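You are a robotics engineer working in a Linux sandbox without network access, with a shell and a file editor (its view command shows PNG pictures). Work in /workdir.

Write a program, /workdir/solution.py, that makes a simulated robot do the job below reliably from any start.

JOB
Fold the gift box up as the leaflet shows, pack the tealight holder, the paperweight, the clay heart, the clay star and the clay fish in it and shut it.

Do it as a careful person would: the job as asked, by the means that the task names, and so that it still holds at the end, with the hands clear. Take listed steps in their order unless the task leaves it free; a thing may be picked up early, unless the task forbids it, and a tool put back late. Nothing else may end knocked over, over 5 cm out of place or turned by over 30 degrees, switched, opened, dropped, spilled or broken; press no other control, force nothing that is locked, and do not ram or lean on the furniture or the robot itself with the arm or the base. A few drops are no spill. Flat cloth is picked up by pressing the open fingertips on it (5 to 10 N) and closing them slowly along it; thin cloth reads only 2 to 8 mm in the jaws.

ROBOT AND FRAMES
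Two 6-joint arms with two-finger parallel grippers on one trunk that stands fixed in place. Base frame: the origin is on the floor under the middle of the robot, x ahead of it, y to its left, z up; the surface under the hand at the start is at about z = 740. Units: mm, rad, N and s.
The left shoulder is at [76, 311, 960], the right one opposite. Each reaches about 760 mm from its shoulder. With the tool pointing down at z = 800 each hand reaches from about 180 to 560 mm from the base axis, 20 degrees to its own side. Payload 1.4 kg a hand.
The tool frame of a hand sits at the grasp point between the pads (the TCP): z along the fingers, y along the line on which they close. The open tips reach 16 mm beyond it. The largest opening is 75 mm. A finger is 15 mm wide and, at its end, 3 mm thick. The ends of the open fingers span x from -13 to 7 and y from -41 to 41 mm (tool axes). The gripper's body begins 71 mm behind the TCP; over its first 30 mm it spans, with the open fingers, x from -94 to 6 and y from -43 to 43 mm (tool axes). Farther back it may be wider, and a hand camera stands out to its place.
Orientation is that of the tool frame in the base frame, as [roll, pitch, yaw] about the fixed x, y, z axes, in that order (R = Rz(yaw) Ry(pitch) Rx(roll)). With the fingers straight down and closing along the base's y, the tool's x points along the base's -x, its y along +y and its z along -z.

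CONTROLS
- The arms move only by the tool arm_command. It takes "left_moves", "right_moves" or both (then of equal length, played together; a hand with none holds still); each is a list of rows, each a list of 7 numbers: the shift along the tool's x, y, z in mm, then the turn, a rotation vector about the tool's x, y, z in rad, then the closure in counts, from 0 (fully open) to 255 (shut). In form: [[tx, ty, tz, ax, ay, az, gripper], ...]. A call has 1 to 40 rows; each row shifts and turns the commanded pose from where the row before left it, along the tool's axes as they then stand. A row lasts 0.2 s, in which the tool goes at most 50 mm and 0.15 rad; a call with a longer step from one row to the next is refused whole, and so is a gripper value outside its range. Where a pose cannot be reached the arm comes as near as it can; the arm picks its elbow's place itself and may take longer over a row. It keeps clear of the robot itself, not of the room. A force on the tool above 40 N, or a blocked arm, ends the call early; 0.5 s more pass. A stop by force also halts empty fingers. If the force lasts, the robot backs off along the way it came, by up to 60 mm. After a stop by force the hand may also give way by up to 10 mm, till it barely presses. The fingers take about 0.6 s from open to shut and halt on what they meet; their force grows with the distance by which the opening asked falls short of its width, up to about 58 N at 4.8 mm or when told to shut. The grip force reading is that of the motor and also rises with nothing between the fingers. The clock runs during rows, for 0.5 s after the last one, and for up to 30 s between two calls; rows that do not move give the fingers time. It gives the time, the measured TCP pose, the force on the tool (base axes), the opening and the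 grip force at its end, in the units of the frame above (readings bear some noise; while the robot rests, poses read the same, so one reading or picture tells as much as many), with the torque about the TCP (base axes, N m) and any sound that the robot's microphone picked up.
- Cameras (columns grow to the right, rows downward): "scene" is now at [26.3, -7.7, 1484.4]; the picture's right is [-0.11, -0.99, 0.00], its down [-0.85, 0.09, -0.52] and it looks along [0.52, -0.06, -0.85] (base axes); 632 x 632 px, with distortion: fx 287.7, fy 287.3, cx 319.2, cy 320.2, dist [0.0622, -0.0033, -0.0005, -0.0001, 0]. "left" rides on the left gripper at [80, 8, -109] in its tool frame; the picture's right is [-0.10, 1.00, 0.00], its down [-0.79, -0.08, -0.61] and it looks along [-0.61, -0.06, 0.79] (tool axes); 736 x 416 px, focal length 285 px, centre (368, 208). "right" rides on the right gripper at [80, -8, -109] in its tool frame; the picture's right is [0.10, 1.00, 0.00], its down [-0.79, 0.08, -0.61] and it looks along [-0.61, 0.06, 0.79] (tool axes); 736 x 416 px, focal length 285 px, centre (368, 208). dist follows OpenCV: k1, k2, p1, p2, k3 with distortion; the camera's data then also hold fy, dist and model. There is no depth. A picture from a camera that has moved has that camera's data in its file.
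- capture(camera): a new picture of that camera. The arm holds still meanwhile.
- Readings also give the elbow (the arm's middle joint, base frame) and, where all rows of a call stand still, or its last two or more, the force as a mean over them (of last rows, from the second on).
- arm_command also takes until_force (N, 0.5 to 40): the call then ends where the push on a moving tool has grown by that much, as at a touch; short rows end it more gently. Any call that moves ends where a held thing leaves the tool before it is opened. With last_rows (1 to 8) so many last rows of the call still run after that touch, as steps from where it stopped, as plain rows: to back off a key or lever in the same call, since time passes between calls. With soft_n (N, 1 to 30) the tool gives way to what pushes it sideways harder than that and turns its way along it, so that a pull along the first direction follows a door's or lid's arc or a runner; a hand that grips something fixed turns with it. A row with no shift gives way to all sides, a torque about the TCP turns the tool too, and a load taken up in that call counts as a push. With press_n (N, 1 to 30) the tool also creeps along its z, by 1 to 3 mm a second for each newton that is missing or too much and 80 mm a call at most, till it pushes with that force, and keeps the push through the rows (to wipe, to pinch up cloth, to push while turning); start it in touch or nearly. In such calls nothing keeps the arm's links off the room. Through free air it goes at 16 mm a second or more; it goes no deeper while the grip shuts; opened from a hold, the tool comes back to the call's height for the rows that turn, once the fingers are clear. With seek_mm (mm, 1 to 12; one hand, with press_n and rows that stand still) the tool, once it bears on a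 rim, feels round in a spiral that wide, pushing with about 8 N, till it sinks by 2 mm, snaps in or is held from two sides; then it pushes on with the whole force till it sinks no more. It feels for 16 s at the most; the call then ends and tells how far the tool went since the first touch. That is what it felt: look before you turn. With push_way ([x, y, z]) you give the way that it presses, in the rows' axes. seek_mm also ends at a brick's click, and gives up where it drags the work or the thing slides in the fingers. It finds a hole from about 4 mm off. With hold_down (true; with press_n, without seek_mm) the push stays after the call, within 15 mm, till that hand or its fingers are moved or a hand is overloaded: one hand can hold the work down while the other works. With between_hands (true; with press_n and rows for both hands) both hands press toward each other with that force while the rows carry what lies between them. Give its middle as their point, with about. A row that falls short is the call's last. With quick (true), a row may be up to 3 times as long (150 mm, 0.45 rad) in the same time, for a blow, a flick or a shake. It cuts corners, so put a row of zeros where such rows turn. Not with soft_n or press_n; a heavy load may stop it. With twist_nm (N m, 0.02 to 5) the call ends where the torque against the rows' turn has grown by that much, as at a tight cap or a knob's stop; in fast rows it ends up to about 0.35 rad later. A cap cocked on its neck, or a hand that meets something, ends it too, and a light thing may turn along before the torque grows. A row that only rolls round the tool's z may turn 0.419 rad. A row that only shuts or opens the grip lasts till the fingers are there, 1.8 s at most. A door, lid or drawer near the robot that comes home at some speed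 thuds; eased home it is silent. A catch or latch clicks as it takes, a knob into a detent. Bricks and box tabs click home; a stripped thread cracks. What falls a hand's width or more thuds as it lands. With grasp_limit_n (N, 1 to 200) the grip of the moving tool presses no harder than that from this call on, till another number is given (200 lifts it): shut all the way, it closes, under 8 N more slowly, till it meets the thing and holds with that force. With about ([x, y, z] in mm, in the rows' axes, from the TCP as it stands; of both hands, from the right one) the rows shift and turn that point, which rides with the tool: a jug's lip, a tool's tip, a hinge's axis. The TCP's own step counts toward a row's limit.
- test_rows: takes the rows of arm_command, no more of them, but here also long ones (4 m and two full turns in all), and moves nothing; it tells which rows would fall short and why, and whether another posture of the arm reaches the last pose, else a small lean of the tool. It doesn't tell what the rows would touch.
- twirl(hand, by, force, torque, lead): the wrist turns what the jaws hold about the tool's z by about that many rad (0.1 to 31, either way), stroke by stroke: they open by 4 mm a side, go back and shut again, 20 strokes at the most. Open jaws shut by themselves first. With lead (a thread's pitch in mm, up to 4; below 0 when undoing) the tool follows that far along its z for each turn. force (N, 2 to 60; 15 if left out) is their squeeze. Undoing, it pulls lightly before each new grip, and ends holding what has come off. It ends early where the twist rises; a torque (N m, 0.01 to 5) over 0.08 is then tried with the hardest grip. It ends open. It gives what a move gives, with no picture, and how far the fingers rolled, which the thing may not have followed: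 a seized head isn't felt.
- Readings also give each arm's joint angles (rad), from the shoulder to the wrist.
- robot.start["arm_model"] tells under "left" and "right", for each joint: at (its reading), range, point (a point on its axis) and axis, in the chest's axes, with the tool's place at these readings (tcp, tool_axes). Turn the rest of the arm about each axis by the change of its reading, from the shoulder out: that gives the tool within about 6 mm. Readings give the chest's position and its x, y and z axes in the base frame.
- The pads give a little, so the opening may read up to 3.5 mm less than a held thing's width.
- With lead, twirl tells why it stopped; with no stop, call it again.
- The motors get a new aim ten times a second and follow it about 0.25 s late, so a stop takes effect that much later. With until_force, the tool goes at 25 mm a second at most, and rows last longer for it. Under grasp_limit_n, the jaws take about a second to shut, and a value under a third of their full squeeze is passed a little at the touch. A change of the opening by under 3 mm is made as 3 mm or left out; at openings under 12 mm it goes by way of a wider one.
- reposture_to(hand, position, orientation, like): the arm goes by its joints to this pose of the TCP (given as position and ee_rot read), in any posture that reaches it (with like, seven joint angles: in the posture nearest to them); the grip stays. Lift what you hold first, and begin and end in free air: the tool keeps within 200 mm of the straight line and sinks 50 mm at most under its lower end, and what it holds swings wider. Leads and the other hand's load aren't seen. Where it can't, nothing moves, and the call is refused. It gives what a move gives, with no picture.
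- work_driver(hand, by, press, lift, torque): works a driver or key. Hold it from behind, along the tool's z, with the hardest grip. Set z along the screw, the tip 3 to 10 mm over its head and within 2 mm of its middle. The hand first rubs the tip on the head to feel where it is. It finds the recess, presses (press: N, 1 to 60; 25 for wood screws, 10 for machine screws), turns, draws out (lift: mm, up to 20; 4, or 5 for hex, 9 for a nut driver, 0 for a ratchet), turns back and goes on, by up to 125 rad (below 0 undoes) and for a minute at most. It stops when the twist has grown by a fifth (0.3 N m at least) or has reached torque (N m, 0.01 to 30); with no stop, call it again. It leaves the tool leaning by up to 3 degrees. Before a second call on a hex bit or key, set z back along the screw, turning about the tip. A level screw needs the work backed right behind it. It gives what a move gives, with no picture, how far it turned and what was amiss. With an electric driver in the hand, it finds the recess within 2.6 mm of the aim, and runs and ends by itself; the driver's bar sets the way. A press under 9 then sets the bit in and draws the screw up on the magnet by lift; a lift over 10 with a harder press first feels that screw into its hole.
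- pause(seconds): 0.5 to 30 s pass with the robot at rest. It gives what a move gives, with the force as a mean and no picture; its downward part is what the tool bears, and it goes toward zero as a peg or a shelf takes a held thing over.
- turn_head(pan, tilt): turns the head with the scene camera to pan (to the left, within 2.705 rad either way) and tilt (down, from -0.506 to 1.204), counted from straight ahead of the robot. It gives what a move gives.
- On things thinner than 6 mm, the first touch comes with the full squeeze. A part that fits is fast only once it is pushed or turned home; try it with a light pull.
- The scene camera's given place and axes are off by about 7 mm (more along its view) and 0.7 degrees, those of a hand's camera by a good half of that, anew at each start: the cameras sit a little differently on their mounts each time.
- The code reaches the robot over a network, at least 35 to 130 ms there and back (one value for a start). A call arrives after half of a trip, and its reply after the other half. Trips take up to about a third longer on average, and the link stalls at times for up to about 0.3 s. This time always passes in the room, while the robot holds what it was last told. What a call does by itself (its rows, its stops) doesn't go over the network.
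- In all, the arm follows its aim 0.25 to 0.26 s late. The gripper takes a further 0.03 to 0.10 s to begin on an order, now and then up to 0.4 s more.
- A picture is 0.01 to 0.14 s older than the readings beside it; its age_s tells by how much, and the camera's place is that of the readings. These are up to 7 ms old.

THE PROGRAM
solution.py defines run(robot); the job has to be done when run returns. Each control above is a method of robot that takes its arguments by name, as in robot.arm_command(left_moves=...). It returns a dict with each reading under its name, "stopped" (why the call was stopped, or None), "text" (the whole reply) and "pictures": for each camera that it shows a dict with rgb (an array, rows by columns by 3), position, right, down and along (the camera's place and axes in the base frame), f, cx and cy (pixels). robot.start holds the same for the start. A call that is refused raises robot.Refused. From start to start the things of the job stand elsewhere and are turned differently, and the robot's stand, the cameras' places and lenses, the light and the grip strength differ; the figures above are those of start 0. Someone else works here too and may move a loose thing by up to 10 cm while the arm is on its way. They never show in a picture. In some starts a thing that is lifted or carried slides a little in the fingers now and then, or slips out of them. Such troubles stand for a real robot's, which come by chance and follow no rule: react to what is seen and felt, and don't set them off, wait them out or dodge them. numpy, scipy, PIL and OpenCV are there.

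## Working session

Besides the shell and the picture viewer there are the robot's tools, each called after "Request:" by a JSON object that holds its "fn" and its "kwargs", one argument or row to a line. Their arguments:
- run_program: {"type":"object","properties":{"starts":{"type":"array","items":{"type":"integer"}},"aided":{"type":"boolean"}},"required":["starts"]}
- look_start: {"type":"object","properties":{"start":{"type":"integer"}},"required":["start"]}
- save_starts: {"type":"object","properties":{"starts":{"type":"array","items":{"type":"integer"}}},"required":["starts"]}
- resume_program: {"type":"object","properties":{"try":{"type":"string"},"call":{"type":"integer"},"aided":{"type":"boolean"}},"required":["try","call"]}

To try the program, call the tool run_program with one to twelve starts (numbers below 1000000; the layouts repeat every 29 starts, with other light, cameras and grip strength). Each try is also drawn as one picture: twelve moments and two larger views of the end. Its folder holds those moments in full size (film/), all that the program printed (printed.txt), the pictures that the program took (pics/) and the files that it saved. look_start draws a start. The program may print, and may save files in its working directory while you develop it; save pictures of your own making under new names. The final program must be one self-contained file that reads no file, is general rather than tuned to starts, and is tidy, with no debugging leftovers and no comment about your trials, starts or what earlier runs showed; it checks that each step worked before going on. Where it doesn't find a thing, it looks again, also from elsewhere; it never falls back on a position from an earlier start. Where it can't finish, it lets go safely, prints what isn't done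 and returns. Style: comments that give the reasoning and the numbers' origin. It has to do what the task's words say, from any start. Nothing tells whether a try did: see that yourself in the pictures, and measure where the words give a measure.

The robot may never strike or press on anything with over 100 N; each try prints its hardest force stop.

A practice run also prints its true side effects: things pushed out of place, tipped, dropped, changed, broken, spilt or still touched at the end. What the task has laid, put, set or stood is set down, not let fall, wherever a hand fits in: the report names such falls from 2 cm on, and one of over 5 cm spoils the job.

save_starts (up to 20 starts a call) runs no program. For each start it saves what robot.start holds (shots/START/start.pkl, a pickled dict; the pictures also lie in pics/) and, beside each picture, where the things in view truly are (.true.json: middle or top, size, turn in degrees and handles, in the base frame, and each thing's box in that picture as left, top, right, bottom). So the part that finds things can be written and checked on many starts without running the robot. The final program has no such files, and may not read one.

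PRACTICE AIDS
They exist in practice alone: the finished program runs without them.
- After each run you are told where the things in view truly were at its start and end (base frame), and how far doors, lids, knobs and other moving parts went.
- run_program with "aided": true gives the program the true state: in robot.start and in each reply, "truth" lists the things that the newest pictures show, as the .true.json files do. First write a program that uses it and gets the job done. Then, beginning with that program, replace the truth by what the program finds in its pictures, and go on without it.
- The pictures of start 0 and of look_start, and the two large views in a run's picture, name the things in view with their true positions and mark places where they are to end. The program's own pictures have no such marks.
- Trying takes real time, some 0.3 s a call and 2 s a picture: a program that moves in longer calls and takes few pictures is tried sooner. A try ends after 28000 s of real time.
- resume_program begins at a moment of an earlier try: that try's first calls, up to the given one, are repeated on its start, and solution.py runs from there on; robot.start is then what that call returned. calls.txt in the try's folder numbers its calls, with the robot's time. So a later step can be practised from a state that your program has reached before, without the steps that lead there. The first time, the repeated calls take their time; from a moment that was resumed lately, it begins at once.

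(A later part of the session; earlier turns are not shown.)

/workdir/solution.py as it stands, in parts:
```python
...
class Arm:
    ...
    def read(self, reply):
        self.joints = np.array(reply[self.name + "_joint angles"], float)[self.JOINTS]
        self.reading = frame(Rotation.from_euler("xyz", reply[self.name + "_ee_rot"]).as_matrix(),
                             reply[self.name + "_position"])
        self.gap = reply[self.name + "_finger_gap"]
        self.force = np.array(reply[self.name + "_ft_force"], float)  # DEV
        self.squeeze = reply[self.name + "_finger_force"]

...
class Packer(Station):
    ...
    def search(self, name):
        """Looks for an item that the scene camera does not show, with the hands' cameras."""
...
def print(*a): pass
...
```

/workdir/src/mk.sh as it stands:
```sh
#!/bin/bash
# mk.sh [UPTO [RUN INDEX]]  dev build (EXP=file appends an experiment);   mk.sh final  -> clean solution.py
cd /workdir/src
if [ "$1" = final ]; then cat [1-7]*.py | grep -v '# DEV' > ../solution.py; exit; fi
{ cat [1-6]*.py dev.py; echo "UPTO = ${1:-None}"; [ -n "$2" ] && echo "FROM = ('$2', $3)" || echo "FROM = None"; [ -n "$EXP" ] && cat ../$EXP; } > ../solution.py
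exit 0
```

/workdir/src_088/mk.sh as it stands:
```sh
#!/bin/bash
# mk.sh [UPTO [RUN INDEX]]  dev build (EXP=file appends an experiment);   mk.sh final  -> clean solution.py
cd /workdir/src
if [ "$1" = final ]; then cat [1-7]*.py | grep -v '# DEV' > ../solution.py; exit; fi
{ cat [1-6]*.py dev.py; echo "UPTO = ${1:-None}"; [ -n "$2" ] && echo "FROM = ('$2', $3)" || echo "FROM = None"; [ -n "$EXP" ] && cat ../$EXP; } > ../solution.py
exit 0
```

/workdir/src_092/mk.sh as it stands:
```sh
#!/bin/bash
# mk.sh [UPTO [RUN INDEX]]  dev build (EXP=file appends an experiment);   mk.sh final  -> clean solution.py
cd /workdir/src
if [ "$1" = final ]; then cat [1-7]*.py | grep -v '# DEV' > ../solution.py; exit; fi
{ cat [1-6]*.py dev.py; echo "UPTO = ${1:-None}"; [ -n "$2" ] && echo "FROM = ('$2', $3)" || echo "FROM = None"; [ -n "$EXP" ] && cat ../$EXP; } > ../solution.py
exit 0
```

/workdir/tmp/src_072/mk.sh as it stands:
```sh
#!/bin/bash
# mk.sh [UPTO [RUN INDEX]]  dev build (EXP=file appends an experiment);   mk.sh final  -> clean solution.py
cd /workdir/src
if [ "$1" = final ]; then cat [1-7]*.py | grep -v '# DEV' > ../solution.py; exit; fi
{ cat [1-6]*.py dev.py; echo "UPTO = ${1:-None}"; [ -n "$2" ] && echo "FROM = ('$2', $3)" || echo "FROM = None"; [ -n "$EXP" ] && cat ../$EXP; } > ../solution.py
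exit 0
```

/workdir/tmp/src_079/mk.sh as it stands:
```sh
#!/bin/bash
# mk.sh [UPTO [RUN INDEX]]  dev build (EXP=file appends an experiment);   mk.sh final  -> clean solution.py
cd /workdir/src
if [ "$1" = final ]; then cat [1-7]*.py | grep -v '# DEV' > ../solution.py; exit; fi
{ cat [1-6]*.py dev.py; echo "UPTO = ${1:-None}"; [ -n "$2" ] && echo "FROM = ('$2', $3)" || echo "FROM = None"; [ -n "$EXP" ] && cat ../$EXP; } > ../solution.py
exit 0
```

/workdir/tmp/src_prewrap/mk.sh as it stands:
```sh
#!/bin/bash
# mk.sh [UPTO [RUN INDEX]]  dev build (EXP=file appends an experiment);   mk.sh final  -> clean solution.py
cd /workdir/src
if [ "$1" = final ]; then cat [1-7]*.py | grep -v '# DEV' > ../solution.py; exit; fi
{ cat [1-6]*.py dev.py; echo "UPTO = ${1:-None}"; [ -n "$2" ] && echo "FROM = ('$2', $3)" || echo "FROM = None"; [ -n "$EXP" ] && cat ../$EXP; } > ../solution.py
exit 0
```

```bash
cd /workdir; src/mk.sh final; python -c "import ast;ast.parse(open('solution.py').read())"; awk 'length>120{print FILENAME": "FNR}' solution.py; grep -nE 'log\(|note\(|seen\(|keep\(|DEV|open\(|pickle|truth|true_item|changes\(' solution.py; wc solution.py; python -m pyflakes solution.py 2>&1 | head; cp solution.py tmp/final_097.py
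```

```text
486:        self.tint = np.log((self.rgb[..., ::2] + 6) / (green[..., None] + 6))
625:    grey = np.log(np.median([view.picture["rgb"].mean(2) for view in views], 0) + 10).astype(np.float32)
764:            found.append((abs(np.log(size)), i, Item(middle, np.c_[xs[rows], ys[columns]] - middle[:2])))
  2164  15236 119832 solution.py
python3.13: No module named pyflakes
```

```bash
cd /workdir; python - <<'E'
import dis, builtins, types, importlib.util, re
spec=importlib.util.spec_from_file_location('sol','solution.py'); m=importlib.util.module_from_spec(spec); spec.loader.exec_module(m)
src=open('solution.py').read()
code=compile(src,'s','exec')
used=set(); attrs=set(); stored=set()
def walk(c):
    for i in dis.get_instructions(c):
        if i.opname in('LOAD_GLOBAL','LOAD_NAME'): used.add(i.argval)
        if i.opname in('LOAD_ATTR','LOAD_METHOD'): attrs.add(i.argval)
        if i.opname=='STORE_ATTR': stored.add(i.argval)
    for k in c.co_consts:
        if isinstance(k,types.CodeType): walk(k)
walk(code)
print('undefined',[n for n in used if not hasattr(m,n) and not hasattr(builtins,n)])
print('unused globals',[n for n in vars(m) if not n.startswith('__') and n not in used])
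defs=set(re.findall(r'^    def (\w+)',src,re.M))
print('unused methods',[d for d in defs if d not in attrs and not d.startswith('__') and len(re.findall(r'\b'+d+r'\b',src))<2])
print('stored never read',stored-attrs)
selfread=set(re.findall(r'(?:self|arm|holder|left|right)\.(\w+)',src))
print('read never stored',[a for a in selfread if a not in stored and a not in defs and not re.search(r'^    [A-Z_, ]*'+a+r'[A-Z_, ]* =',src,re.M)])
E
```

```text
undefined []
unused globals ['run']
unused methods []
stored never read set()
read never stored []
```

Request:
{"fn": "run_program", "kwargs": {
  "starts": [700,701,702,703,704,705,706,707,708,709,710,711],
  "aided": false
}}

```text
start 700: the program ran to its end; ended at 804 s after 277 calls; force stops 0; side effects: none; picture: runs/097_start700/film.png
truly, at the start (base frame, mm): gift box middle [480.0, 117.0, 741.0], turned -157.0 degrees; tealight holder middle [457.0, -325.0, 749.0], turned -98.0 degrees; gift box inside top [480.0, 116.0, 743.0], turned -157.0 degrees; paperweight middle [730.0, -304.0, 749.0], turned -57.0 degrees; clay heart middle [419.0, 468.0, 748.0], turned -175.0 degrees; clay star middle [625.0, 493.0, 748.0], turned -19.0 degrees; clay fish middle [490.0, 379.0, 748.0], turned -22.0 degrees; gift box right lid wing middle [465.0, -131.0, 741.0], turned to 0.0 degrees (shut 90.0, open 0.0); gift box inner wall middle [413.0, 273.0, 741.0], turned to -0.0 degrees (shut 90.0, open 0.0); gift box wall top middle [424.0, 247.0, 741.0], turned to -0.0 degrees (shut 90.0, open 0.0)
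truly, at the end (base frame, mm): gift box middle [386.0, 6.0, 742.0], turned -178.0 degrees; tealight holder middle [396.0, -412.0, 749.0], turned -108.0 degrees; gift box inside top [386.0, 5.0, 743.0], turned -178.0 degrees; paperweight middle [730.0, -304.0, 749.0], turned -57.0 degrees; clay heart middle [419.0, 468.0, 748.0], turned -175.0 degrees; clay star middle [625.0, 493.0, 748.0], turned -19.0 degrees; clay fish middle [391.0, 374.0, 748.0], turned -62.0 degrees; gift box lid flap middle [395.0, -315.0, 742.0], turned to 0.1 degrees (shut 90.0, open 0.0); gift box right lid wing middle [280.0, -219.0, 742.0], turned to 0.1 degrees (shut 90.0, open 0.0); gift box lid middle [392.0, -213.0, 741.0], turned to 0.1 degrees (shut 90.0, open 0.0); gift box inner wall middle [382.0, 176.0, 742.0], turned to 0.1 degrees (shut 90.0, open 0.0); gift box left lid wing middle [504.0, -213.0, 742.0], turned to 0.1 degrees (shut 90.0, open 0.0); gift box wall top middle [382.0, 147.0, 742.0], turned to 0.7 degrees (shut 90.0, open 0.0); gift box front wall middle [383.0, 119.0, 742.0], turned to 0.1 degrees (shut 90.0, open 0.0); gift box right front ear middle [307.0, 90.0, 775.0], turned to 85.8 degrees (shut 90.0, open 0.0)
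truly, parts that move: gift box right lid wing turns from 90 (shut) to 0 (open) degrees: 0 at the start, 0 to 0.1 on the way, 0.1 at the end; gift box inner wall turns from 90 (shut) to 0 (open) degrees: -0 at the start, -0 to 0.2 on the way, 0.1 at the end; gift box wall top turns from 90 (shut) to 0 (open) degrees: -0 at the start, -0.2 to 0.7 on the way, 0.7 at the end; gift box front wall turns from 90 (shut) to 0 (open) degrees: -0 at the start, -0.1 to 0.7 on the way, 0.1 at the end; gift box right front ear turns from 90 (shut) to 0 (open) degrees: -0 at the start, -19.2 to 147 on the way, 85.8 at the end; gift box left front ear turns from 90 (shut) to 0 (open) degrees: -0 at the start, -12.4 to 146.9 on the way, 85.8 at the end; gift box right side turns from 90 (shut) to 0 (open) degrees: 0 at the start, -0.1 to 143 on the way, 71 at the end; gift box right back ear turns from 90 (shut) to 0 (open) degrees: 0 at the start, -19.1 to 161.2 on the way, 96.5 at the end
Gave up: could not fold the near back ear in. Not done: fold the near back ear in; fold the far back ear in; roll the front wall; fold the far wing up; fold the near wing up; fold the flap up; pack the clay fish; pack the tealight holder; pack the paperweight; pack the clay heart; pack the clay star; check the packing; shut the box.

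start 701: the program ran to its end; ended at 1652 s after 613 calls; force stops 0; side effects: none; picture: runs/097_start701/film.png
truly, at the start (base frame, mm): gift box middle [403.0, 32.0, 741.0], turned 168.0 degrees; tealight holder middle [417.0, -411.0, 749.0], turned 24.0 degrees; gift box inside top [403.0, 30.0, 743.0], turned 168.0 degrees; paperweight middle [269.0, -363.0, 749.0], turned 143.0 degrees; clay heart middle [280.0, 314.0, 748.0], turned 90.0 degrees; clay star middle [439.0, 317.0, 748.0], turned 133.0 degrees; clay fish middle [221.0, 392.0, 748.0], turned -80.0 degrees; gift box back wall middle [380.0, -78.0, 741.0], turned to -0.0 degrees (shut 90.0, open 0.0); gift box right back ear middle [261.0, -53.0, 741.0], turned to 0.0 degrees (shut 90.0, open 0.0); gift box lid middle [359.0, -183.0, 741.0], turned to 0.0 degrees (shut 90.0, open 0.0); gift box right lid wing middle [248.0, -163.0, 741.0], turned to 0.0 degrees (shut 90.0, open 0.0); gift box right front ear middle [306.0, 167.0, 741.0], turned to -0.0 degrees (shut 90.0, open 0.0); gift box right side middle [283.0, 57.0, 741.0], turned to 0.0 degrees (shut 90.0, open 0.0); gift box left back ear middle [500.0, -102.0, 741.0], turned to 0.0 degrees (shut 90.0, open 0.0); gift box left lid wing middle [467.0, -209.0, 741.0], turned to 0.0 degrees (shut 90.0, open 0.0); gift box lid flap middle [338.0, -283.0, 741.0], turned to 0.0 degrees (shut 90.0, open 0.0)
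truly, at the end (base frame, mm): gift box middle [386.0, 28.0, 741.0], turned -180.0 degrees; tealight holder middle [335.0, -15.0, 752.0], turned 77.0 degrees; paperweight middle [434.0, -17.0, 752.0], turned -75.0 degrees; clay star middle [436.0, 65.0, 751.0], turned 5.0 degrees; clay fish middle [385.0, -2.0, 751.0], turned -102.0 degrees; gift box wall top middle [386.0, 112.0, 792.0], turned to 90.9 degrees (shut 90.0, open 0.0); gift box front wall middle [386.0, 115.0, 767.0], turned to 89.4 degrees (shut 90.0, open 0.0); gift box inner wall middle [386.0, 108.0, 767.0], turned to 88.4 degrees (shut 90.0, open 0.0); gift box lid flap middle [386.0, 104.0, 768.0], turned to 86.0 degrees (shut 90.0, open 0.0)
truly, parts that move: gift box back wall turns from 90 (shut) to 0 (open) degrees: -0 at the start, -1.4 to 90.5 on the way, 87.6 at the end; gift box right back ear turns from 90 (shut) to 0 (open) degrees: 0 at the start, -23.5 to 161.3 on the way, 89.5 at the end; gift box lid turns from 90 (shut) to 0 (open) degrees: 0 at the start, -1 to 93.5 on the way, 93.5 at the end; gift box right lid wing turns from 90 (shut) to 0 (open) degrees: 0 at the start, 0 to 153.9 on the way, 89.8 at the end; gift box right front ear turns from 90 (shut) to 0 (open) degrees: -0 at the start, -23.5 to 147.5 on the way, 89.6 at the end; gift box right side turns from 90 (shut) to 0 (open) degrees: 0 at the start, 0 to 144.6 on the way, 89.3 at the end; gift box left back ear turns from 90 (shut) to 0 (open) degrees: 0 at the start, -25.9 to 154.5 on the way, 89.5 at the end; gift box left lid wing turns from 90 (shut) to 0 (open) degrees: 0 at the start, 0 to 156.2 on the way, 90.5 at the end
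The box is folded, packed and shut.

start 702: the program ran to its end; ended at 1696 s after 585 calls; force stops 0; side effects: none; picture: runs/097_start702/film.png
truly, at the start (base frame, mm): gift box middle [403.0, 103.0, 741.0], turned 156.0 degrees; tealight holder middle [295.0, -430.0, 749.0], turned -109.0 degrees; gift box inside top [402.0, 101.0, 743.0], turned 156.0 degrees; paperweight middle [338.0, -321.0, 749.0], turned 29.0 degrees; clay heart middle [276.0, 315.0, 748.0], turned 77.0 degrees; clay star middle [339.0, 391.0, 748.0], turned 164.0 degrees; clay fish middle [496.0, 362.0, 748.0], turned -79.0 degrees; gift box right lid wing middle [209.0, -54.0, 741.0], turned to 0.0 degrees (shut 90.0, open 0.0); gift box lid middle [312.0, -97.0, 741.0], turned to 0.0 degrees (shut 90.0, open 0.0); gift box back wall middle [356.0, 0.0, 741.0], turned to -0.0 degrees (shut 90.0, open 0.0); gift box right back ear middle [245.0, 51.0, 741.0], turned to 0.0 degrees (shut 90.0, open 0.0); gift box lid flap middle [269.0, -190.0, 741.0], turned to 0.0 degrees (shut 90.0, open 0.0); gift box left lid wing middle [412.0, -146.0, 741.0], turned to 0.0 degrees (shut 90.0, open 0.0); gift box left back ear middle [467.0, -50.0, 741.0], turned to 0.0 degrees (shut 90.0, open 0.0); gift box right side middle [291.0, 153.0, 741.0], turned to 0.0 degrees (shut 90.0, open 0.0); gift box left side middle [514.0, 52.0, 741.0], turned to 0.0 degrees (shut 90.0, open 0.0)
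truly, at the end (base frame, mm): clay star middle [434.0, 59.0, 751.0], turned -3.0 degrees; gift box wall top middle [390.0, 108.0, 792.0], turned to 93.6 degrees (shut 90.0, open 0.0); gift box front wall middle [390.0, 111.0, 767.0], turned to 89.5 degrees (shut 90.0, open 0.0)
truly, parts that move: gift box right lid wing turns from 90 (shut) to 0 (open) degrees: 0 at the start, 0 to 157.2 on the way, 93.5 at the end; gift box lid turns from 90 (shut) to 0 (open) degrees: 0 at the start, -0.8 to 94.6 on the way, 94.6 at the end; gift box back wall turns from 90 (shut) to 0 (open) degrees: -0 at the start, -1.5 to 90.5 on the way, 87.7 at the end; gift box right back ear turns from 90 (shut) to 0 (open) degrees: 0 at the start, -22.7 to 161.6 on the way, 89.5 at the end; gift box lid flap turns from 90 (shut) to 0 (open) degrees: 0 at the start, -0.1 to 109.9 on the way, 85.1 at the end; gift box left lid wing turns from 90 (shut) to 0 (open) degrees: 0 at the start, 0 to 159 on the way, 92.8 at the end; gift box left back ear turns from 90 (shut) to 0 (open) degrees: 0 at the start, -24.4 to 154.5 on the way, 89.5 at the end; gift box right side turns from 90 (shut) to 0 (open) degrees: 0 at the start, 0 to 144.3 on the way, 89.6 at the end
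The box is folded, packed and shut.

start 703: the program ran to its end; ended at 1569 s after 580 calls; force stops 0; side effects: none; picture: runs/097_start703/film.png
truly, at the start (base frame, mm): gift box middle [467.0, 103.0, 741.0], turned 171.0 degrees; tealight holder middle [445.0, -311.0, 749.0], turned -39.0 degrees; gift box inside top [467.0, 101.0, 743.0], turned 171.0 degrees; paperweight middle [332.0, -418.0, 749.0], turned -173.0 degrees; clay heart middle [383.0, 508.0, 748.0], turned 57.0 degrees; clay star middle [334.0, 372.0, 748.0], turned -63.0 degrees; clay fish middle [457.0, 442.0, 748.0], turned 103.0 degrees; gift box right front ear middle [364.0, 233.0, 741.0], turned to -0.0 degrees (shut 90.0, open 0.0); gift box inner wall middle [493.0, 271.0, 741.0], turned to -0.0 degrees (shut 90.0, open 0.0); gift box wall top middle [489.0, 242.0, 741.0], turned to -0.0 degrees (shut 90.0, open 0.0); gift box front wall middle [485.0, 214.0, 741.0], turned to -0.0 degrees (shut 90.0, open 0.0); gift box right side middle [346.0, 122.0, 741.0], turned to 0.0 degrees (shut 90.0, open 0.0); gift box left front ear middle [605.0, 195.0, 741.0], turned to -0.0 degrees (shut 90.0, open 0.0); gift box right back ear middle [329.0, 12.0, 741.0], turned to 0.0 degrees (shut 90.0, open 0.0); gift box lid flap middle [417.0, -215.0, 741.0], turned to 0.0 degrees (shut 90.0, open 0.0); gift box left side middle [588.0, 84.0, 741.0], turned to 0.0 degrees (shut 90.0, open 0.0)
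truly, at the end (base frame, mm): gift box middle [386.0, 18.0, 741.0], turned -179.0 degrees; clay star middle [437.0, 50.0, 751.0], turned 148.0 degrees; gift box wall top middle [386.0, 101.0, 792.0], turned to 91.3 degrees (shut 90.0, open 0.0); gift box front wall middle [385.0, 105.0, 767.0], turned to 89.4 degrees (shut 90.0, open 0.0); gift box inner wall middle [386.0, 97.0, 767.0], turned to 88.0 degrees (shut 90.0, open 0.0)
truly, parts that move: gift box right front ear turns from 90 (shut) to 0 (open) degrees: -0 at the start, -27.8 to 147.2 on the way, 89.6 at the end; gift box inner wall turns from 90 (shut) to 0 (open) degrees: -0 at the start, -0 to 109 on the way, 88 at the end; gift box wall top turns from 90 (shut) to 0 (open) degrees: -0 at the start, -0.3 to 142.1 on the way, 91.3 at the end; gift box front wall turns from 90 (shut) to 0 (open) degrees: -0 at the start, -0.1 to 90.6 on the way, 89.4 at the end; gift box right side turns from 90 (shut) to 0 (open) degrees: 0 at the start, 0 to 146.1 on the way, 89.3 at the end; gift box left front ear turns from 90 (shut) to 0 (open) degrees: -0 at the start, -14 to 147.2 on the way, 89.6 at the end; gift box right back ear turns from 90 (shut) to 0 (open) degrees: 0 at the start, -27.8 to 161.7 on the way, 89.5 at the end; gift box lid flap turns from 90 (shut) to 0 (open) degrees: 0 at the start, -0.1 to 110.7 on the way, 86.3 at the end
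The box is folded, packed and shut.

start 704: the program ran to its end; ended at 1431 s after 530 calls; force stops 0; side effects: none; picture: runs/097_start704/film.png
truly, at the start (base frame, mm): gift box middle [372.0, 62.0, 741.0], turned 164.0 degrees; tealight holder middle [345.0, -362.0, 749.0], turned -25.0 degrees; gift box inside top [371.0, 60.0, 743.0], turned 164.0 degrees; paperweight middle [439.0, -410.0, 749.0], turned 135.0 degrees; clay heart middle [404.0, 465.0, 748.0], turned -114.0 degrees; clay star middle [370.0, 338.0, 748.0], turned -147.0 degrees; clay fish middle [610.0, 294.0, 748.0], turned -82.0 degrees; gift box lid middle [311.0, -149.0, 741.0], turned to -0.0 degrees (shut 90.0, open 0.0); gift box back wall middle [341.0, -46.0, 741.0], turned to -0.0 degrees (shut 90.0, open 0.0); gift box right lid wing middle [203.0, -121.0, 741.0], turned to 0.0 degrees (shut 90.0, open 0.0); gift box left lid wing middle [418.0, -183.0, 741.0], turned to 0.0 degrees (shut 90.0, open 0.0); gift box right back ear middle [224.0, -12.0, 741.0], turned to 0.0 degrees (shut 90.0, open 0.0); gift box lid flap middle [283.0, -247.0, 741.0], turned to 0.0 degrees (shut 90.0, open 0.0); gift box left back ear middle [458.0, -79.0, 741.0], turned to 0.0 degrees (shut 90.0, open 0.0); gift box right side middle [254.0, 96.0, 741.0], turned to 0.0 degrees (shut 90.0, open 0.0); gift box left side middle [489.0, 28.0, 741.0], turned to 0.0 degrees (shut 90.0, open 0.0)
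truly, at the end (base frame, mm): gift box middle [389.0, 23.0, 741.0], turned 179.0 degrees; clay star middle [436.0, 57.0, 751.0], turned 75.0 degrees; gift box wall top middle [391.0, 107.0, 792.0], turned to 91.1 degrees (shut 90.0, open 0.0); gift box front wall middle [391.0, 110.0, 767.0], turned to 89.4 degrees (shut 90.0, open 0.0); gift box inner wall middle [390.0, 103.0, 767.0], turned to 88.2 degrees (shut 90.0, open 0.0)
truly, parts that move: gift box lid turns from 90 (shut) to 0 (open) degrees: -0 at the start, -0.8 to 93.5 on the way, 93.5 at the end; gift box back wall turns from 90 (shut) to 0 (open) degrees: -0 at the start, -2.1 to 90.5 on the way, 87.6 at the end; gift box right lid wing turns from 90 (shut) to 0 (open) degrees: 0 at the start, 0 to 149.9 on the way, 88.3 at the end; gift box left lid wing turns from 90 (shut) to 0 (open) degrees: 0 at the start, 0 to 165.8 on the way, 96.1 at the end; gift box right back ear turns from 90 (shut) to 0 (open) degrees: 0 at the start, -19.7 to 161.2 on the way, 89.5 at the end; gift box lid flap turns from 90 (shut) to 0 (open) degrees: 0 at the start, 0 to 109.9 on the way, 86.2 at the end; gift box left back ear turns from 90 (shut) to 0 (open) degrees: 0 at the start, -25 to 153.3 on the way, 89.5 at the end; gift box right side turns from 90 (shut) to 0 (open) degrees: 0 at the start, 0 to 143.2 on the way, 89.3 at the end
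The box is folded, packed and shut.

start 705: the program ran to its end; ended at 1372 s after 496 calls; force stops 0; side effects: none; picture: runs/097_start705/film.png
truly, at the start (base frame, mm): gift box middle [446.0, -4.0, 741.0], turned -179.0 degrees; tealight holder middle [419.0, -466.0, 749.0], turned 171.0 degrees; gift box inside top [446.0, -6.0, 743.0], turned -179.0 degrees; paperweight middle [542.0, -388.0, 749.0], turned -134.0 degrees; clay heart middle [526.0, 274.0, 748.0], turned -17.0 degrees; clay star middle [693.0, 218.0, 748.0], turned 179.0 degrees; clay fish middle [367.0, 352.0, 748.0], turned -76.0 degrees; gift box lid flap middle [454.0, -326.0, 741.0], turned to 0.0 degrees (shut 90.0, open 0.0); gift box right lid wing middle [340.0, -230.0, 741.0], turned to 0.0 degrees (shut 90.0, open 0.0); gift box lid middle [452.0, -224.0, 741.0], turned to 0.0 degrees (shut 90.0, open 0.0); gift box left lid wing middle [564.0, -224.0, 741.0], turned to 0.0 degrees (shut 90.0, open 0.0); gift box inner wall middle [442.0, 165.0, 741.0], turned to -0.0 degrees (shut 90.0, open 0.0); gift box right front ear middle [321.0, 105.0, 741.0], turned to -0.0 degrees (shut 90.0, open 0.0)
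truly, at the end (base frame, mm): clay star middle [435.0, 27.0, 751.0], turned -135.0 degrees; gift box wall top middle [389.0, 101.0, 792.0], turned to 95.0 degrees (shut 90.0, open 0.0); gift box front wall middle [389.0, 104.0, 767.0], turned to 89.5 degrees (shut 90.0, open 0.0); gift box inner wall middle [389.0, 97.0, 767.0], turned to 84.2 degrees (shut 90.0, open 0.0)
truly, parts that move: gift box lid flap turns from 90 (shut) to 0 (open) degrees: 0 at the start, 0 to 111.1 on the way, 85.2 at the end; gift box right lid wing turns from 90 (shut) to 0 (open) degrees: 0 at the start, -0.5 to 159 on the way, 93 at the end; gift box lid turns from 90 (shut) to 0 (open) degrees: 0 at the start, -1.1 to 94.6 on the way, 94.6 at the end; gift box left lid wing turns from 90 (shut) to 0 (open) degrees: 0 at the start, 0 to 156.5 on the way, 90.9 at the end; gift box inner wall turns from 90 (shut) to 0 (open) degrees: -0 at the start, -0 to 96.1 on the way, 84.2 at the end; gift box right front ear turns from 90 (shut) to 0 (open) degrees: -0 at the start, -25.9 to 147.1 on the way, 89.6 at the end; gift box right back ear turns from 90 (shut) to 0 (open) degrees: 0 at the start, -25.8 to 161.3 on the way, 89.5 at the end; gift box wall top turns from 90 (shut) to 0 (open) degrees: -0 at the start, -0.2 to 140.1 on the way, 95 at the end
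The box is folded, packed and shut.

start 706: the program ran to its end; ended at 1607 s after 585 calls; force stops 0; side effects: none; picture: runs/097_start706/film.png
truly, at the start (base frame, mm): gift box middle [439.0, 125.0, 741.0], turned 154.0 degrees; tealight holder middle [750.0, -305.0, 749.0], turned 3.0 degrees; gift box inside top [438.0, 124.0, 743.0], turned 154.0 degrees; paperweight middle [434.0, -492.0, 749.0], turned -91.0 degrees; clay heart middle [341.0, 372.0, 748.0], turned -44.0 degrees; clay star middle [695.0, 285.0, 748.0], turned -36.0 degrees; clay fish middle [444.0, 429.0, 748.0], turned -167.0 degrees; gift box right side middle [329.0, 178.0, 741.0], turned to 0.0 degrees (shut 90.0, open 0.0); gift box right front ear middle [378.0, 280.0, 741.0], turned to -0.0 degrees (shut 90.0, open 0.0); gift box right back ear middle [281.0, 77.0, 741.0], turned to 0.0 degrees (shut 90.0, open 0.0); gift box front wall middle [488.0, 227.0, 741.0], turned to -0.0 degrees (shut 90.0, open 0.0); gift box wall top middle [500.0, 253.0, 741.0], turned to -0.0 degrees (shut 90.0, open 0.0); gift box inner wall middle [512.0, 278.0, 741.0], turned to -0.0 degrees (shut 90.0, open 0.0); gift box back wall middle [391.0, 24.0, 741.0], turned to -0.0 degrees (shut 90.0, open 0.0); gift box right lid wing middle [242.0, -27.0, 741.0], turned to 0.0 degrees (shut 90.0, open 0.0); gift box left side middle [549.0, 73.0, 741.0], turned to 0.0 degrees (shut 90.0, open 0.0)
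truly, at the end (base frame, mm): clay star middle [433.0, 60.0, 751.0], turned 64.0 degrees; gift box wall top middle [386.0, 109.0, 793.0], turned to 90.2 degrees (shut 90.0, open 0.0); gift box inner wall middle [386.0, 105.0, 767.0], turned to 89.1 degrees (shut 90.0, open 0.0)
truly, parts that move: gift box right side turns from 90 (shut) to 0 (open) degrees: 0 at the start, -0.3 to 142.8 on the way, 89.2 at the end; gift box right front ear turns from 90 (shut) to 0 (open) degrees: -0 at the start, -18.7 to 146.8 on the way, 89.6 at the end; gift box right back ear turns from 90 (shut) to 0 (open) degrees: 0 at the start, -18.7 to 161.4 on the way, 89.5 at the end; gift box front wall turns from 90 (shut) to 0 (open) degrees: -0 at the start, -0.1 to 91 on the way, 89.4 at the end; gift box wall top turns from 90 (shut) to 0 (open) degrees: -0 at the start, -0.2 to 147.7 on the way, 90.2 at the end; gift box inner wall turns from 90 (shut) to 0 (open) degrees: -0 at the start, -0 to 108.9 on the way, 89.1 at the end; gift box back wall turns from 90 (shut) to 0 (open) degrees: -0 at the start, -1.9 to 90.5 on the way, 87.6 at the end; gift box right lid wing turns from 90 (shut) to 0 (open) degrees: 0 at the start, 0 to 155.2 on the way, 90.4 at the end
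The box is folded, packed and shut.

start 707: the program ran to its end; ended at 1503 s after 546 calls; force stops 0; side effects: none; picture: runs/097_start707/film.png
truly, at the start (base frame, mm): gift box middle [400.0, 62.0, 741.0], turned 156.0 degrees; tealight holder middle [343.0, -341.0, 749.0], turned -55.0 degrees; gift box inside top [399.0, 60.0, 743.0], turned 156.0 degrees; paperweight middle [441.0, -366.0, 749.0], turned 130.0 degrees; clay heart middle [410.0, 330.0, 748.0], turned -39.0 degrees; clay star middle [483.0, 448.0, 748.0], turned 176.0 degrees; clay fish middle [547.0, 296.0, 748.0], turned 52.0 degrees; gift box lid flap middle [270.0, -233.0, 741.0], turned to 0.0 degrees (shut 90.0, open 0.0); gift box left lid wing middle [412.0, -187.0, 741.0], turned to 0.0 degrees (shut 90.0, open 0.0); gift box lid middle [311.0, -139.0, 741.0], turned to 0.0 degrees (shut 90.0, open 0.0); gift box right front ear middle [334.0, 214.0, 741.0], turned to -0.0 degrees (shut 90.0, open 0.0); gift box inner wall middle [468.0, 217.0, 741.0], turned to -0.0 degrees (shut 90.0, open 0.0)
truly, at the end (base frame, mm): clay star middle [440.0, 63.0, 751.0], turned -3.0 degrees; gift box wall top middle [391.0, 110.0, 792.0], turned to 92.4 degrees (shut 90.0, open 0.0); gift box front wall middle [390.0, 114.0, 767.0], turned to 89.4 degrees (shut 90.0, open 0.0); gift box inner wall middle [391.0, 107.0, 767.0], turned to 86.8 degrees (shut 90.0, open 0.0)
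truly, parts that move: gift box lid flap turns from 90 (shut) to 0 (open) degrees: 0 at the start, -0.1 to 109.2 on the way, 85.7 at the end; gift box left lid wing turns from 90 (shut) to 0 (open) degrees: 0 at the start, 0 to 159.3 on the way, 92.6 at the end; gift box lid turns from 90 (shut) to 0 (open) degrees: 0 at the start, -1.1 to 94 on the way, 94 at the end; gift box right front ear turns from 90 (shut) to 0 (open) degrees: -0 at the start, -24.6 to 147 on the way, 89.6 at the end; gift box inner wall turns from 90 (shut) to 0 (open) degrees: -0 at the start, -0 to 100.2 on the way, 86.8 at the end; gift box wall top turns from 90 (shut) to 0 (open) degrees: -0 at the start, -0.2 to 139.4 on the way, 92.4 at the end; gift box front wall turns from 90 (shut) to 0 (open) degrees: -0 at the start, -0.1 to 89.6 on the way, 89.4 at the end; gift box right side turns from 90 (shut) to 0 (open) degrees: 0 at the start, 0 to 145 on the way, 89.4 at the end
The box is folded, packed and shut.

start 708: the program ran to its end; ended at 1379 s after 502 calls; force stops 0; side effects: none; picture: runs/097_start708/film.png
truly, at the start (base frame, mm): gift box middle [362.0, -25.0, 741.0], turned 154.0 degrees; tealight holder middle [570.0, -477.0, 749.0], turned 93.0 degrees; gift box inside top [361.0, -27.0, 743.0], turned 154.0 degrees; paperweight middle [304.0, -454.0, 749.0], turned -45.0 degrees; clay heart middle [541.0, 249.0, 748.0], turned 134.0 degrees; clay star middle [244.0, 341.0, 748.0], turned 65.0 degrees; clay fish middle [352.0, 371.0, 748.0], turned 173.0 degrees; gift box right front ear middle [302.0, 130.0, 741.0], turned to -0.0 degrees (shut 90.0, open 0.0); gift box front wall middle [411.0, 76.0, 741.0], turned to -0.0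 degrees (shut 90.0, open 0.0); gift box wall top middle [424.0, 102.0, 741.0], turned to -0.0 degrees (shut 90.0, open 0.0); gift box right side middle [252.0, 29.0, 741.0], turned to 0.0 degrees (shut 90.0, open 0.0); gift box inner wall middle [437.0, 127.0, 741.0], turned to -0.0 degrees (shut 90.0, open 0.0); gift box right back ear middle [203.0, -71.0, 741.0], turned to 0.0 degrees (shut 90.0, open 0.0); gift box left front ear middle [521.0, 22.0, 741.0], turned to -0.0 degrees (shut 90.0, open 0.0); gift box lid flap middle [219.0, -314.0, 741.0], turned to 0.0 degrees (shut 90.0, open 0.0); gift box back wall middle [312.0, -126.0, 741.0], turned to -0.0 degrees (shut 90.0, open 0.0)
truly, at the end (base frame, mm): clay star middle [434.0, 33.0, 751.0], turned -139.0 degrees; gift box wall top middle [387.0, 84.0, 792.0], turned to 91.0 degrees (shut 90.0, open 0.0)
truly, parts that move: gift box right front ear turns from 90 (shut) to 0 (open) degrees: -0 at the start, -21.2 to 147.4 on the way, 89.6 at the end; gift box front wall turns from 90 (shut) to 0 (open) degrees: -0 at the start, -0.1 to 91.1 on the way, 89.4 at the end; gift box wall top turns from 90 (shut) to 0 (open) degrees: -0 at the start, -0.2 to 142.9 on the way, 91 at the end; gift box right side turns from 90 (shut) to 0 (open) degrees: 0 at the start, 0 to 143.8 on the way, 89.2 at the end; gift box inner wall turns from 90 (shut) to 0 (open) degrees: -0 at the start, -0 to 109 on the way, 88.3 at the end; gift box right back ear turns from 90 (shut) to 0 (open) degrees: 0 at the start, -21.2 to 161.6 on the way, 89.5 at the end; gift box left front ear turns from 90 (shut) to 0 (open) degrees: -0 at the start, -11.5 to 147 on the way, 89.6 at the end; gift box lid flap turns from 90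 (shut) to 0 (open) degrees: 0 at the start, 0 to 110.2 on the way, 86.4 at the end
The box is folded, packed and shut.

start 709: the program ran to its end; ended at 1592 s after 565 calls; force stops 0; side effects: none; picture: runs/097_start709/film.png
truly, at the start (base frame, mm): gift box middle [384.0, 80.0, 741.0], turned 170.0 degrees; tealight holder middle [602.0, -288.0, 749.0], turned 70.0 degrees; gift box inside top [384.0, 78.0, 743.0], turned 170.0 degrees; paperweight middle [423.0, -362.0, 749.0], turned -6.0 degrees; clay heart middle [352.0, 389.0, 748.0], turned -162.0 degrees; clay star middle [285.0, 273.0, 748.0], turned -25.0 degrees; gift box right front ear middle [283.0, 211.0, 741.0], turned to -0.0 degrees (shut 90.0, open 0.0); gift box inner wall middle [413.0, 247.0, 741.0], turned to -0.0 degrees (shut 90.0, open 0.0); gift box wall top middle [408.0, 219.0, 741.0], turned to -0.0 degrees (shut 90.0, open 0.0); gift box front wall middle [403.0, 190.0, 741.0], turned to -0.0 degrees (shut 90.0, open 0.0); gift box right side middle [264.0, 101.0, 741.0], turned to 0.0 degrees (shut 90.0, open 0.0); gift box left front ear middle [523.0, 170.0, 741.0], turned to -0.0 degrees (shut 90.0, open 0.0); gift box lid flap middle [329.0, -237.0, 741.0], turned to 0.0 degrees (shut 90.0, open 0.0); gift box right back ear middle [245.0, -10.0, 741.0], turned to 0.0 degrees (shut 90.0, open 0.0); gift box left side middle [504.0, 59.0, 741.0], turned to 0.0 degrees (shut 90.0, open 0.0); gift box back wall middle [365.0, -31.0, 741.0], turned to -0.0 degrees (shut 90.0, open 0.0)
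truly, at the end (base frame, mm): gift box middle [384.0, 24.0, 741.0], turned -179.0 degrees; clay star middle [430.0, 53.0, 751.0], turned -143.0 degrees; gift box wall top middle [383.0, 108.0, 792.0], turned to 94.6 degrees (shut 90.0, open 0.0); gift box front wall middle [382.0, 111.0, 767.0], turned to 89.5 degrees (shut 90.0, open 0.0); gift box inner wall middle [383.0, 104.0, 767.0], turned to 84.6 degrees (shut 90.0, open 0.0)
truly, parts that move: gift box right front ear turns from 90 (shut) to 0 (open) degrees: -0 at the start, -14.5 to 146.9 on the way, 89.6 at the end; gift box inner wall turns from 90 (shut) to 0 (open) degrees: -0 at the start, -0 to 108.8 on the way, 84.6 at the end; gift box wall top turns from 90 (shut) to 0 (open) degrees: -0 at the start, -0.2 to 145.6 on the way, 94.6 at the end; gift box front wall turns from 90 (shut) to 0 (open) degrees: -0 at the start, -0.1 to 90.7 on the way, 89.5 at the end; gift box right side turns from 90 (shut) to 0 (open) degrees: 0 at the start, 0 to 141.6 on the way, 89.7 at the end; gift box left front ear turns from 90 (shut) to 0 (open) degrees: -0 at the start, -25.9 to 147.6 on the way, 89.6 at the end; gift box lid flap turns from 90 (shut) to 0 (open) degrees: 0 at the start, -0.1 to 111.3 on the way, 86.2 at the end; gift box right back ear turns from 90 (shut) to 0 (open) degrees: 0 at the start, -14.4 to 161.2 on the way, 89.5 at the end
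The box is folded, packed and shut.

start 710: the program ran to its end; ended at 1198 s after 420 calls; force stops 0; side effects: none; picture: runs/097_start710/film.png
truly, at the start (base frame, mm): gift box middle [481.0, 68.0, 741.0], turned -169.0 degrees; tealight holder middle [411.0, -412.0, 749.0], turned 85.0 degrees; gift box inside top [482.0, 67.0, 743.0], turned -169.0 degrees; paperweight middle [696.0, -373.0, 749.0], turned -143.0 degrees; clay heart middle [471.0, 371.0, 748.0], turned -2.0 degrees; clay star middle [384.0, 308.0, 748.0], turned 85.0 degrees; clay fish middle [586.0, 373.0, 748.0], turned -150.0 degrees; gift box right lid wing middle [414.0, -172.0, 741.0], turned to 0.0 degrees (shut 90.0, open 0.0); gift box inner wall middle [449.0, 235.0, 741.0], turned to -0.0 degrees (shut 90.0, open 0.0); gift box lid flap middle [543.0, -247.0, 741.0], turned to 0.0 degrees (shut 90.0, open 0.0); gift box right front ear middle [340.0, 155.0, 741.0], turned to -0.0 degrees (shut 90.0, open 0.0); gift box wall top middle [454.0, 207.0, 741.0], turned to -0.0 degrees (shut 90.0, open 0.0)
truly, at the end (base frame, mm): gift box middle [383.0, 24.0, 742.0], turned 180.0 degrees; tealight holder middle [411.0, -412.0, 749.0], turned 85.0 degrees; gift box inside top [383.0, 22.0, 743.0], turned 180.0 degrees; paperweight middle [696.0, -373.0, 749.0], turned -143.0 degrees; clay heart middle [471.0, 371.0, 748.0], turned -2.0 degrees; clay star middle [384.0, 308.0, 748.0], turned 85.0 degrees; clay fish middle [586.0, 373.0, 748.0], turned -150.0 degrees; gift box lid flap middle [383.0, -298.0, 742.0], turned to 0.3 degrees (shut 90.0, open 0.0); gift box right lid wing middle [271.0, -199.0, 742.0], turned to 0.1 degrees (shut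 90.0, open 0.0); gift box lid middle [383.0, -195.0, 741.0], turned to 0.0 degrees (shut 90.0, open 0.0); gift box left lid wing middle [493.0, -199.0, 749.0], turned to 23.7 degrees (shut 90.0, open 0.0); gift box wall top middle [383.0, 108.0, 793.0], turned to 81.7 degrees (shut 90.0, open 0.0); gift box front wall middle [383.0, 111.0, 767.0], turned to 89.5 degrees (shut 90.0, open 0.0)
truly, parts that move: gift box right lid wing turns from 90 (shut) to 0 (open) degrees: 0 at the start, 0 to 0.1 on the way, 0.1 at the end; gift box inner wall turns from 90 (shut) to 0 (open) degrees: -0 at the start, -1 to 108.6 on the way, 97.4 at the end; gift box lid flap turns from 90 (shut) to 0 (open) degrees: 0 at the start, 0 to 0.3 on the way, 0.3 at the end; gift box right front ear turns from 90 (shut) to 0 (open) degrees: -0 at the start, -12.4 to 147.1 on the way, 89.6 at the end; gift box wall top turns from 90 (shut) to 0 (open) degrees: -0 at the start, -0.2 to 142.9 on the way, 81.7 at the end; gift box front wall turns from 90 (shut) to 0 (open) degrees: -0 at the start, -0.1 to 91.2 on the way, 89.5 at the end; gift box right back ear turns from 90 (shut) to 0 (open) degrees: 0 at the start, -12.4 to 161.7 on the way, 92.2 at the end; gift box right side turns from 90 (shut) to 0 (open) degrees: 0 at the start, 0 to 140.6 on the way, 88.8 at the end
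Trouble: the box is no longer where it was
Trouble: the box is no longer where it was
Trouble: the box is no longer where it was
Trouble: the box is no longer where it was
Trouble: the box is no longer where it was
Gave up: could not fold the far wing up. Not done: fold the far wing up; fold the near wing up; fold the flap up; pack the clay fish; pack the tealight holder; pack the paperweight; pack the clay heart; pack the clay star; check the packing; shut the box.

start 711: the program ran to its end; ended at 1533 s after 563 calls; force stops 0; side effects: none; picture: runs/097_start711/film.png
truly, at the start (base frame, mm): gift box middle [484.0, 75.0, 741.0], turned 172.0 degrees; tealight holder middle [413.0, -497.0, 749.0], turned 97.0 degrees; gift box inside top [484.0, 74.0, 743.0], turned 172.0 degrees; paperweight middle [643.0, -338.0, 749.0], turned -160.0 degrees; clay heart middle [421.0, 387.0, 748.0], turned 126.0 degrees; clay star middle [701.0, 327.0, 748.0], turned 129.0 degrees; clay fish middle [768.0, 234.0, 748.0], turned -109.0 degrees; gift box lid flap middle [438.0, -243.0, 741.0], turned to 0.0 degrees (shut 90.0, open 0.0); gift box right front ear middle [379.0, 204.0, 741.0], turned to -0.0 degrees (shut 90.0, open 0.0); gift box inner wall middle [508.0, 243.0, 741.0], turned to -0.0 degrees (shut 90.0, open 0.0); gift box right lid wing middle [342.0, -129.0, 741.0], turned to 0.0 degrees (shut 90.0, open 0.0); gift box lid middle [453.0, -142.0, 741.0], turned to 0.0 degrees (shut 90.0, open 0.0); gift box wall top middle [504.0, 215.0, 741.0], turned to -0.0 degrees (shut 90.0, open 0.0)
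truly, at the end (base frame, mm): gift box middle [392.0, 18.0, 741.0], turned -179.0 degrees; tealight holder middle [336.0, -25.0, 752.0], turned 179.0 degrees; gift box inside top [392.0, 16.0, 743.0], turned -179.0 degrees; paperweight middle [437.0, -25.0, 752.0], turned -160.0 degrees; clay heart middle [346.0, 50.0, 751.0], turned 97.0 degrees; clay star middle [440.0, 48.0, 751.0], turned -173.0 degrees; clay fish middle [393.0, -9.0, 751.0], turned 84.0 degrees; gift box wall top middle [391.0, 101.0, 792.0], turned to 94.8 degrees (shut 90.0, open 0.0)
truly, parts that move: gift box lid flap turns from 90 (shut) to 0 (open) degrees: 0 at the start, -0.1 to 111.9 on the way, 85.4 at the end; gift box right front ear turns from 90 (shut) to 0 (open) degrees: -0 at the start, -27.9 to 146.9 on the way, 89.6 at the end; gift box inner wall turns from 90 (shut) to 0 (open) degrees: -0 at the start, -0 to 108.9 on the way, 84.4 at the end; gift box right lid wing turns from 90 (shut) to 0 (open) degrees: 0 at the start, 0 to 158.1 on the way, 93.6 at the end; gift box lid turns from 90 (shut) to 0 (open) degrees: 0 at the start, -1 to 94.4 on the way, 94.4 at the end; gift box wall top turns from 90 (shut) to 0 (open) degrees: -0 at the start, -0.2 to 145.8 on the way, 94.8 at the end; gift box front wall turns from 90 (shut) to 0 (open) degrees: -0 at the start, -0.1 to 90.8 on the way, 89.5 at the end; gift box right side turns from 90 (shut) to 0 (open) degrees: 0 at the start, -0.1 to 146.6 on the way, 89.8 at the end
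The box is folded, packed and shut.
```

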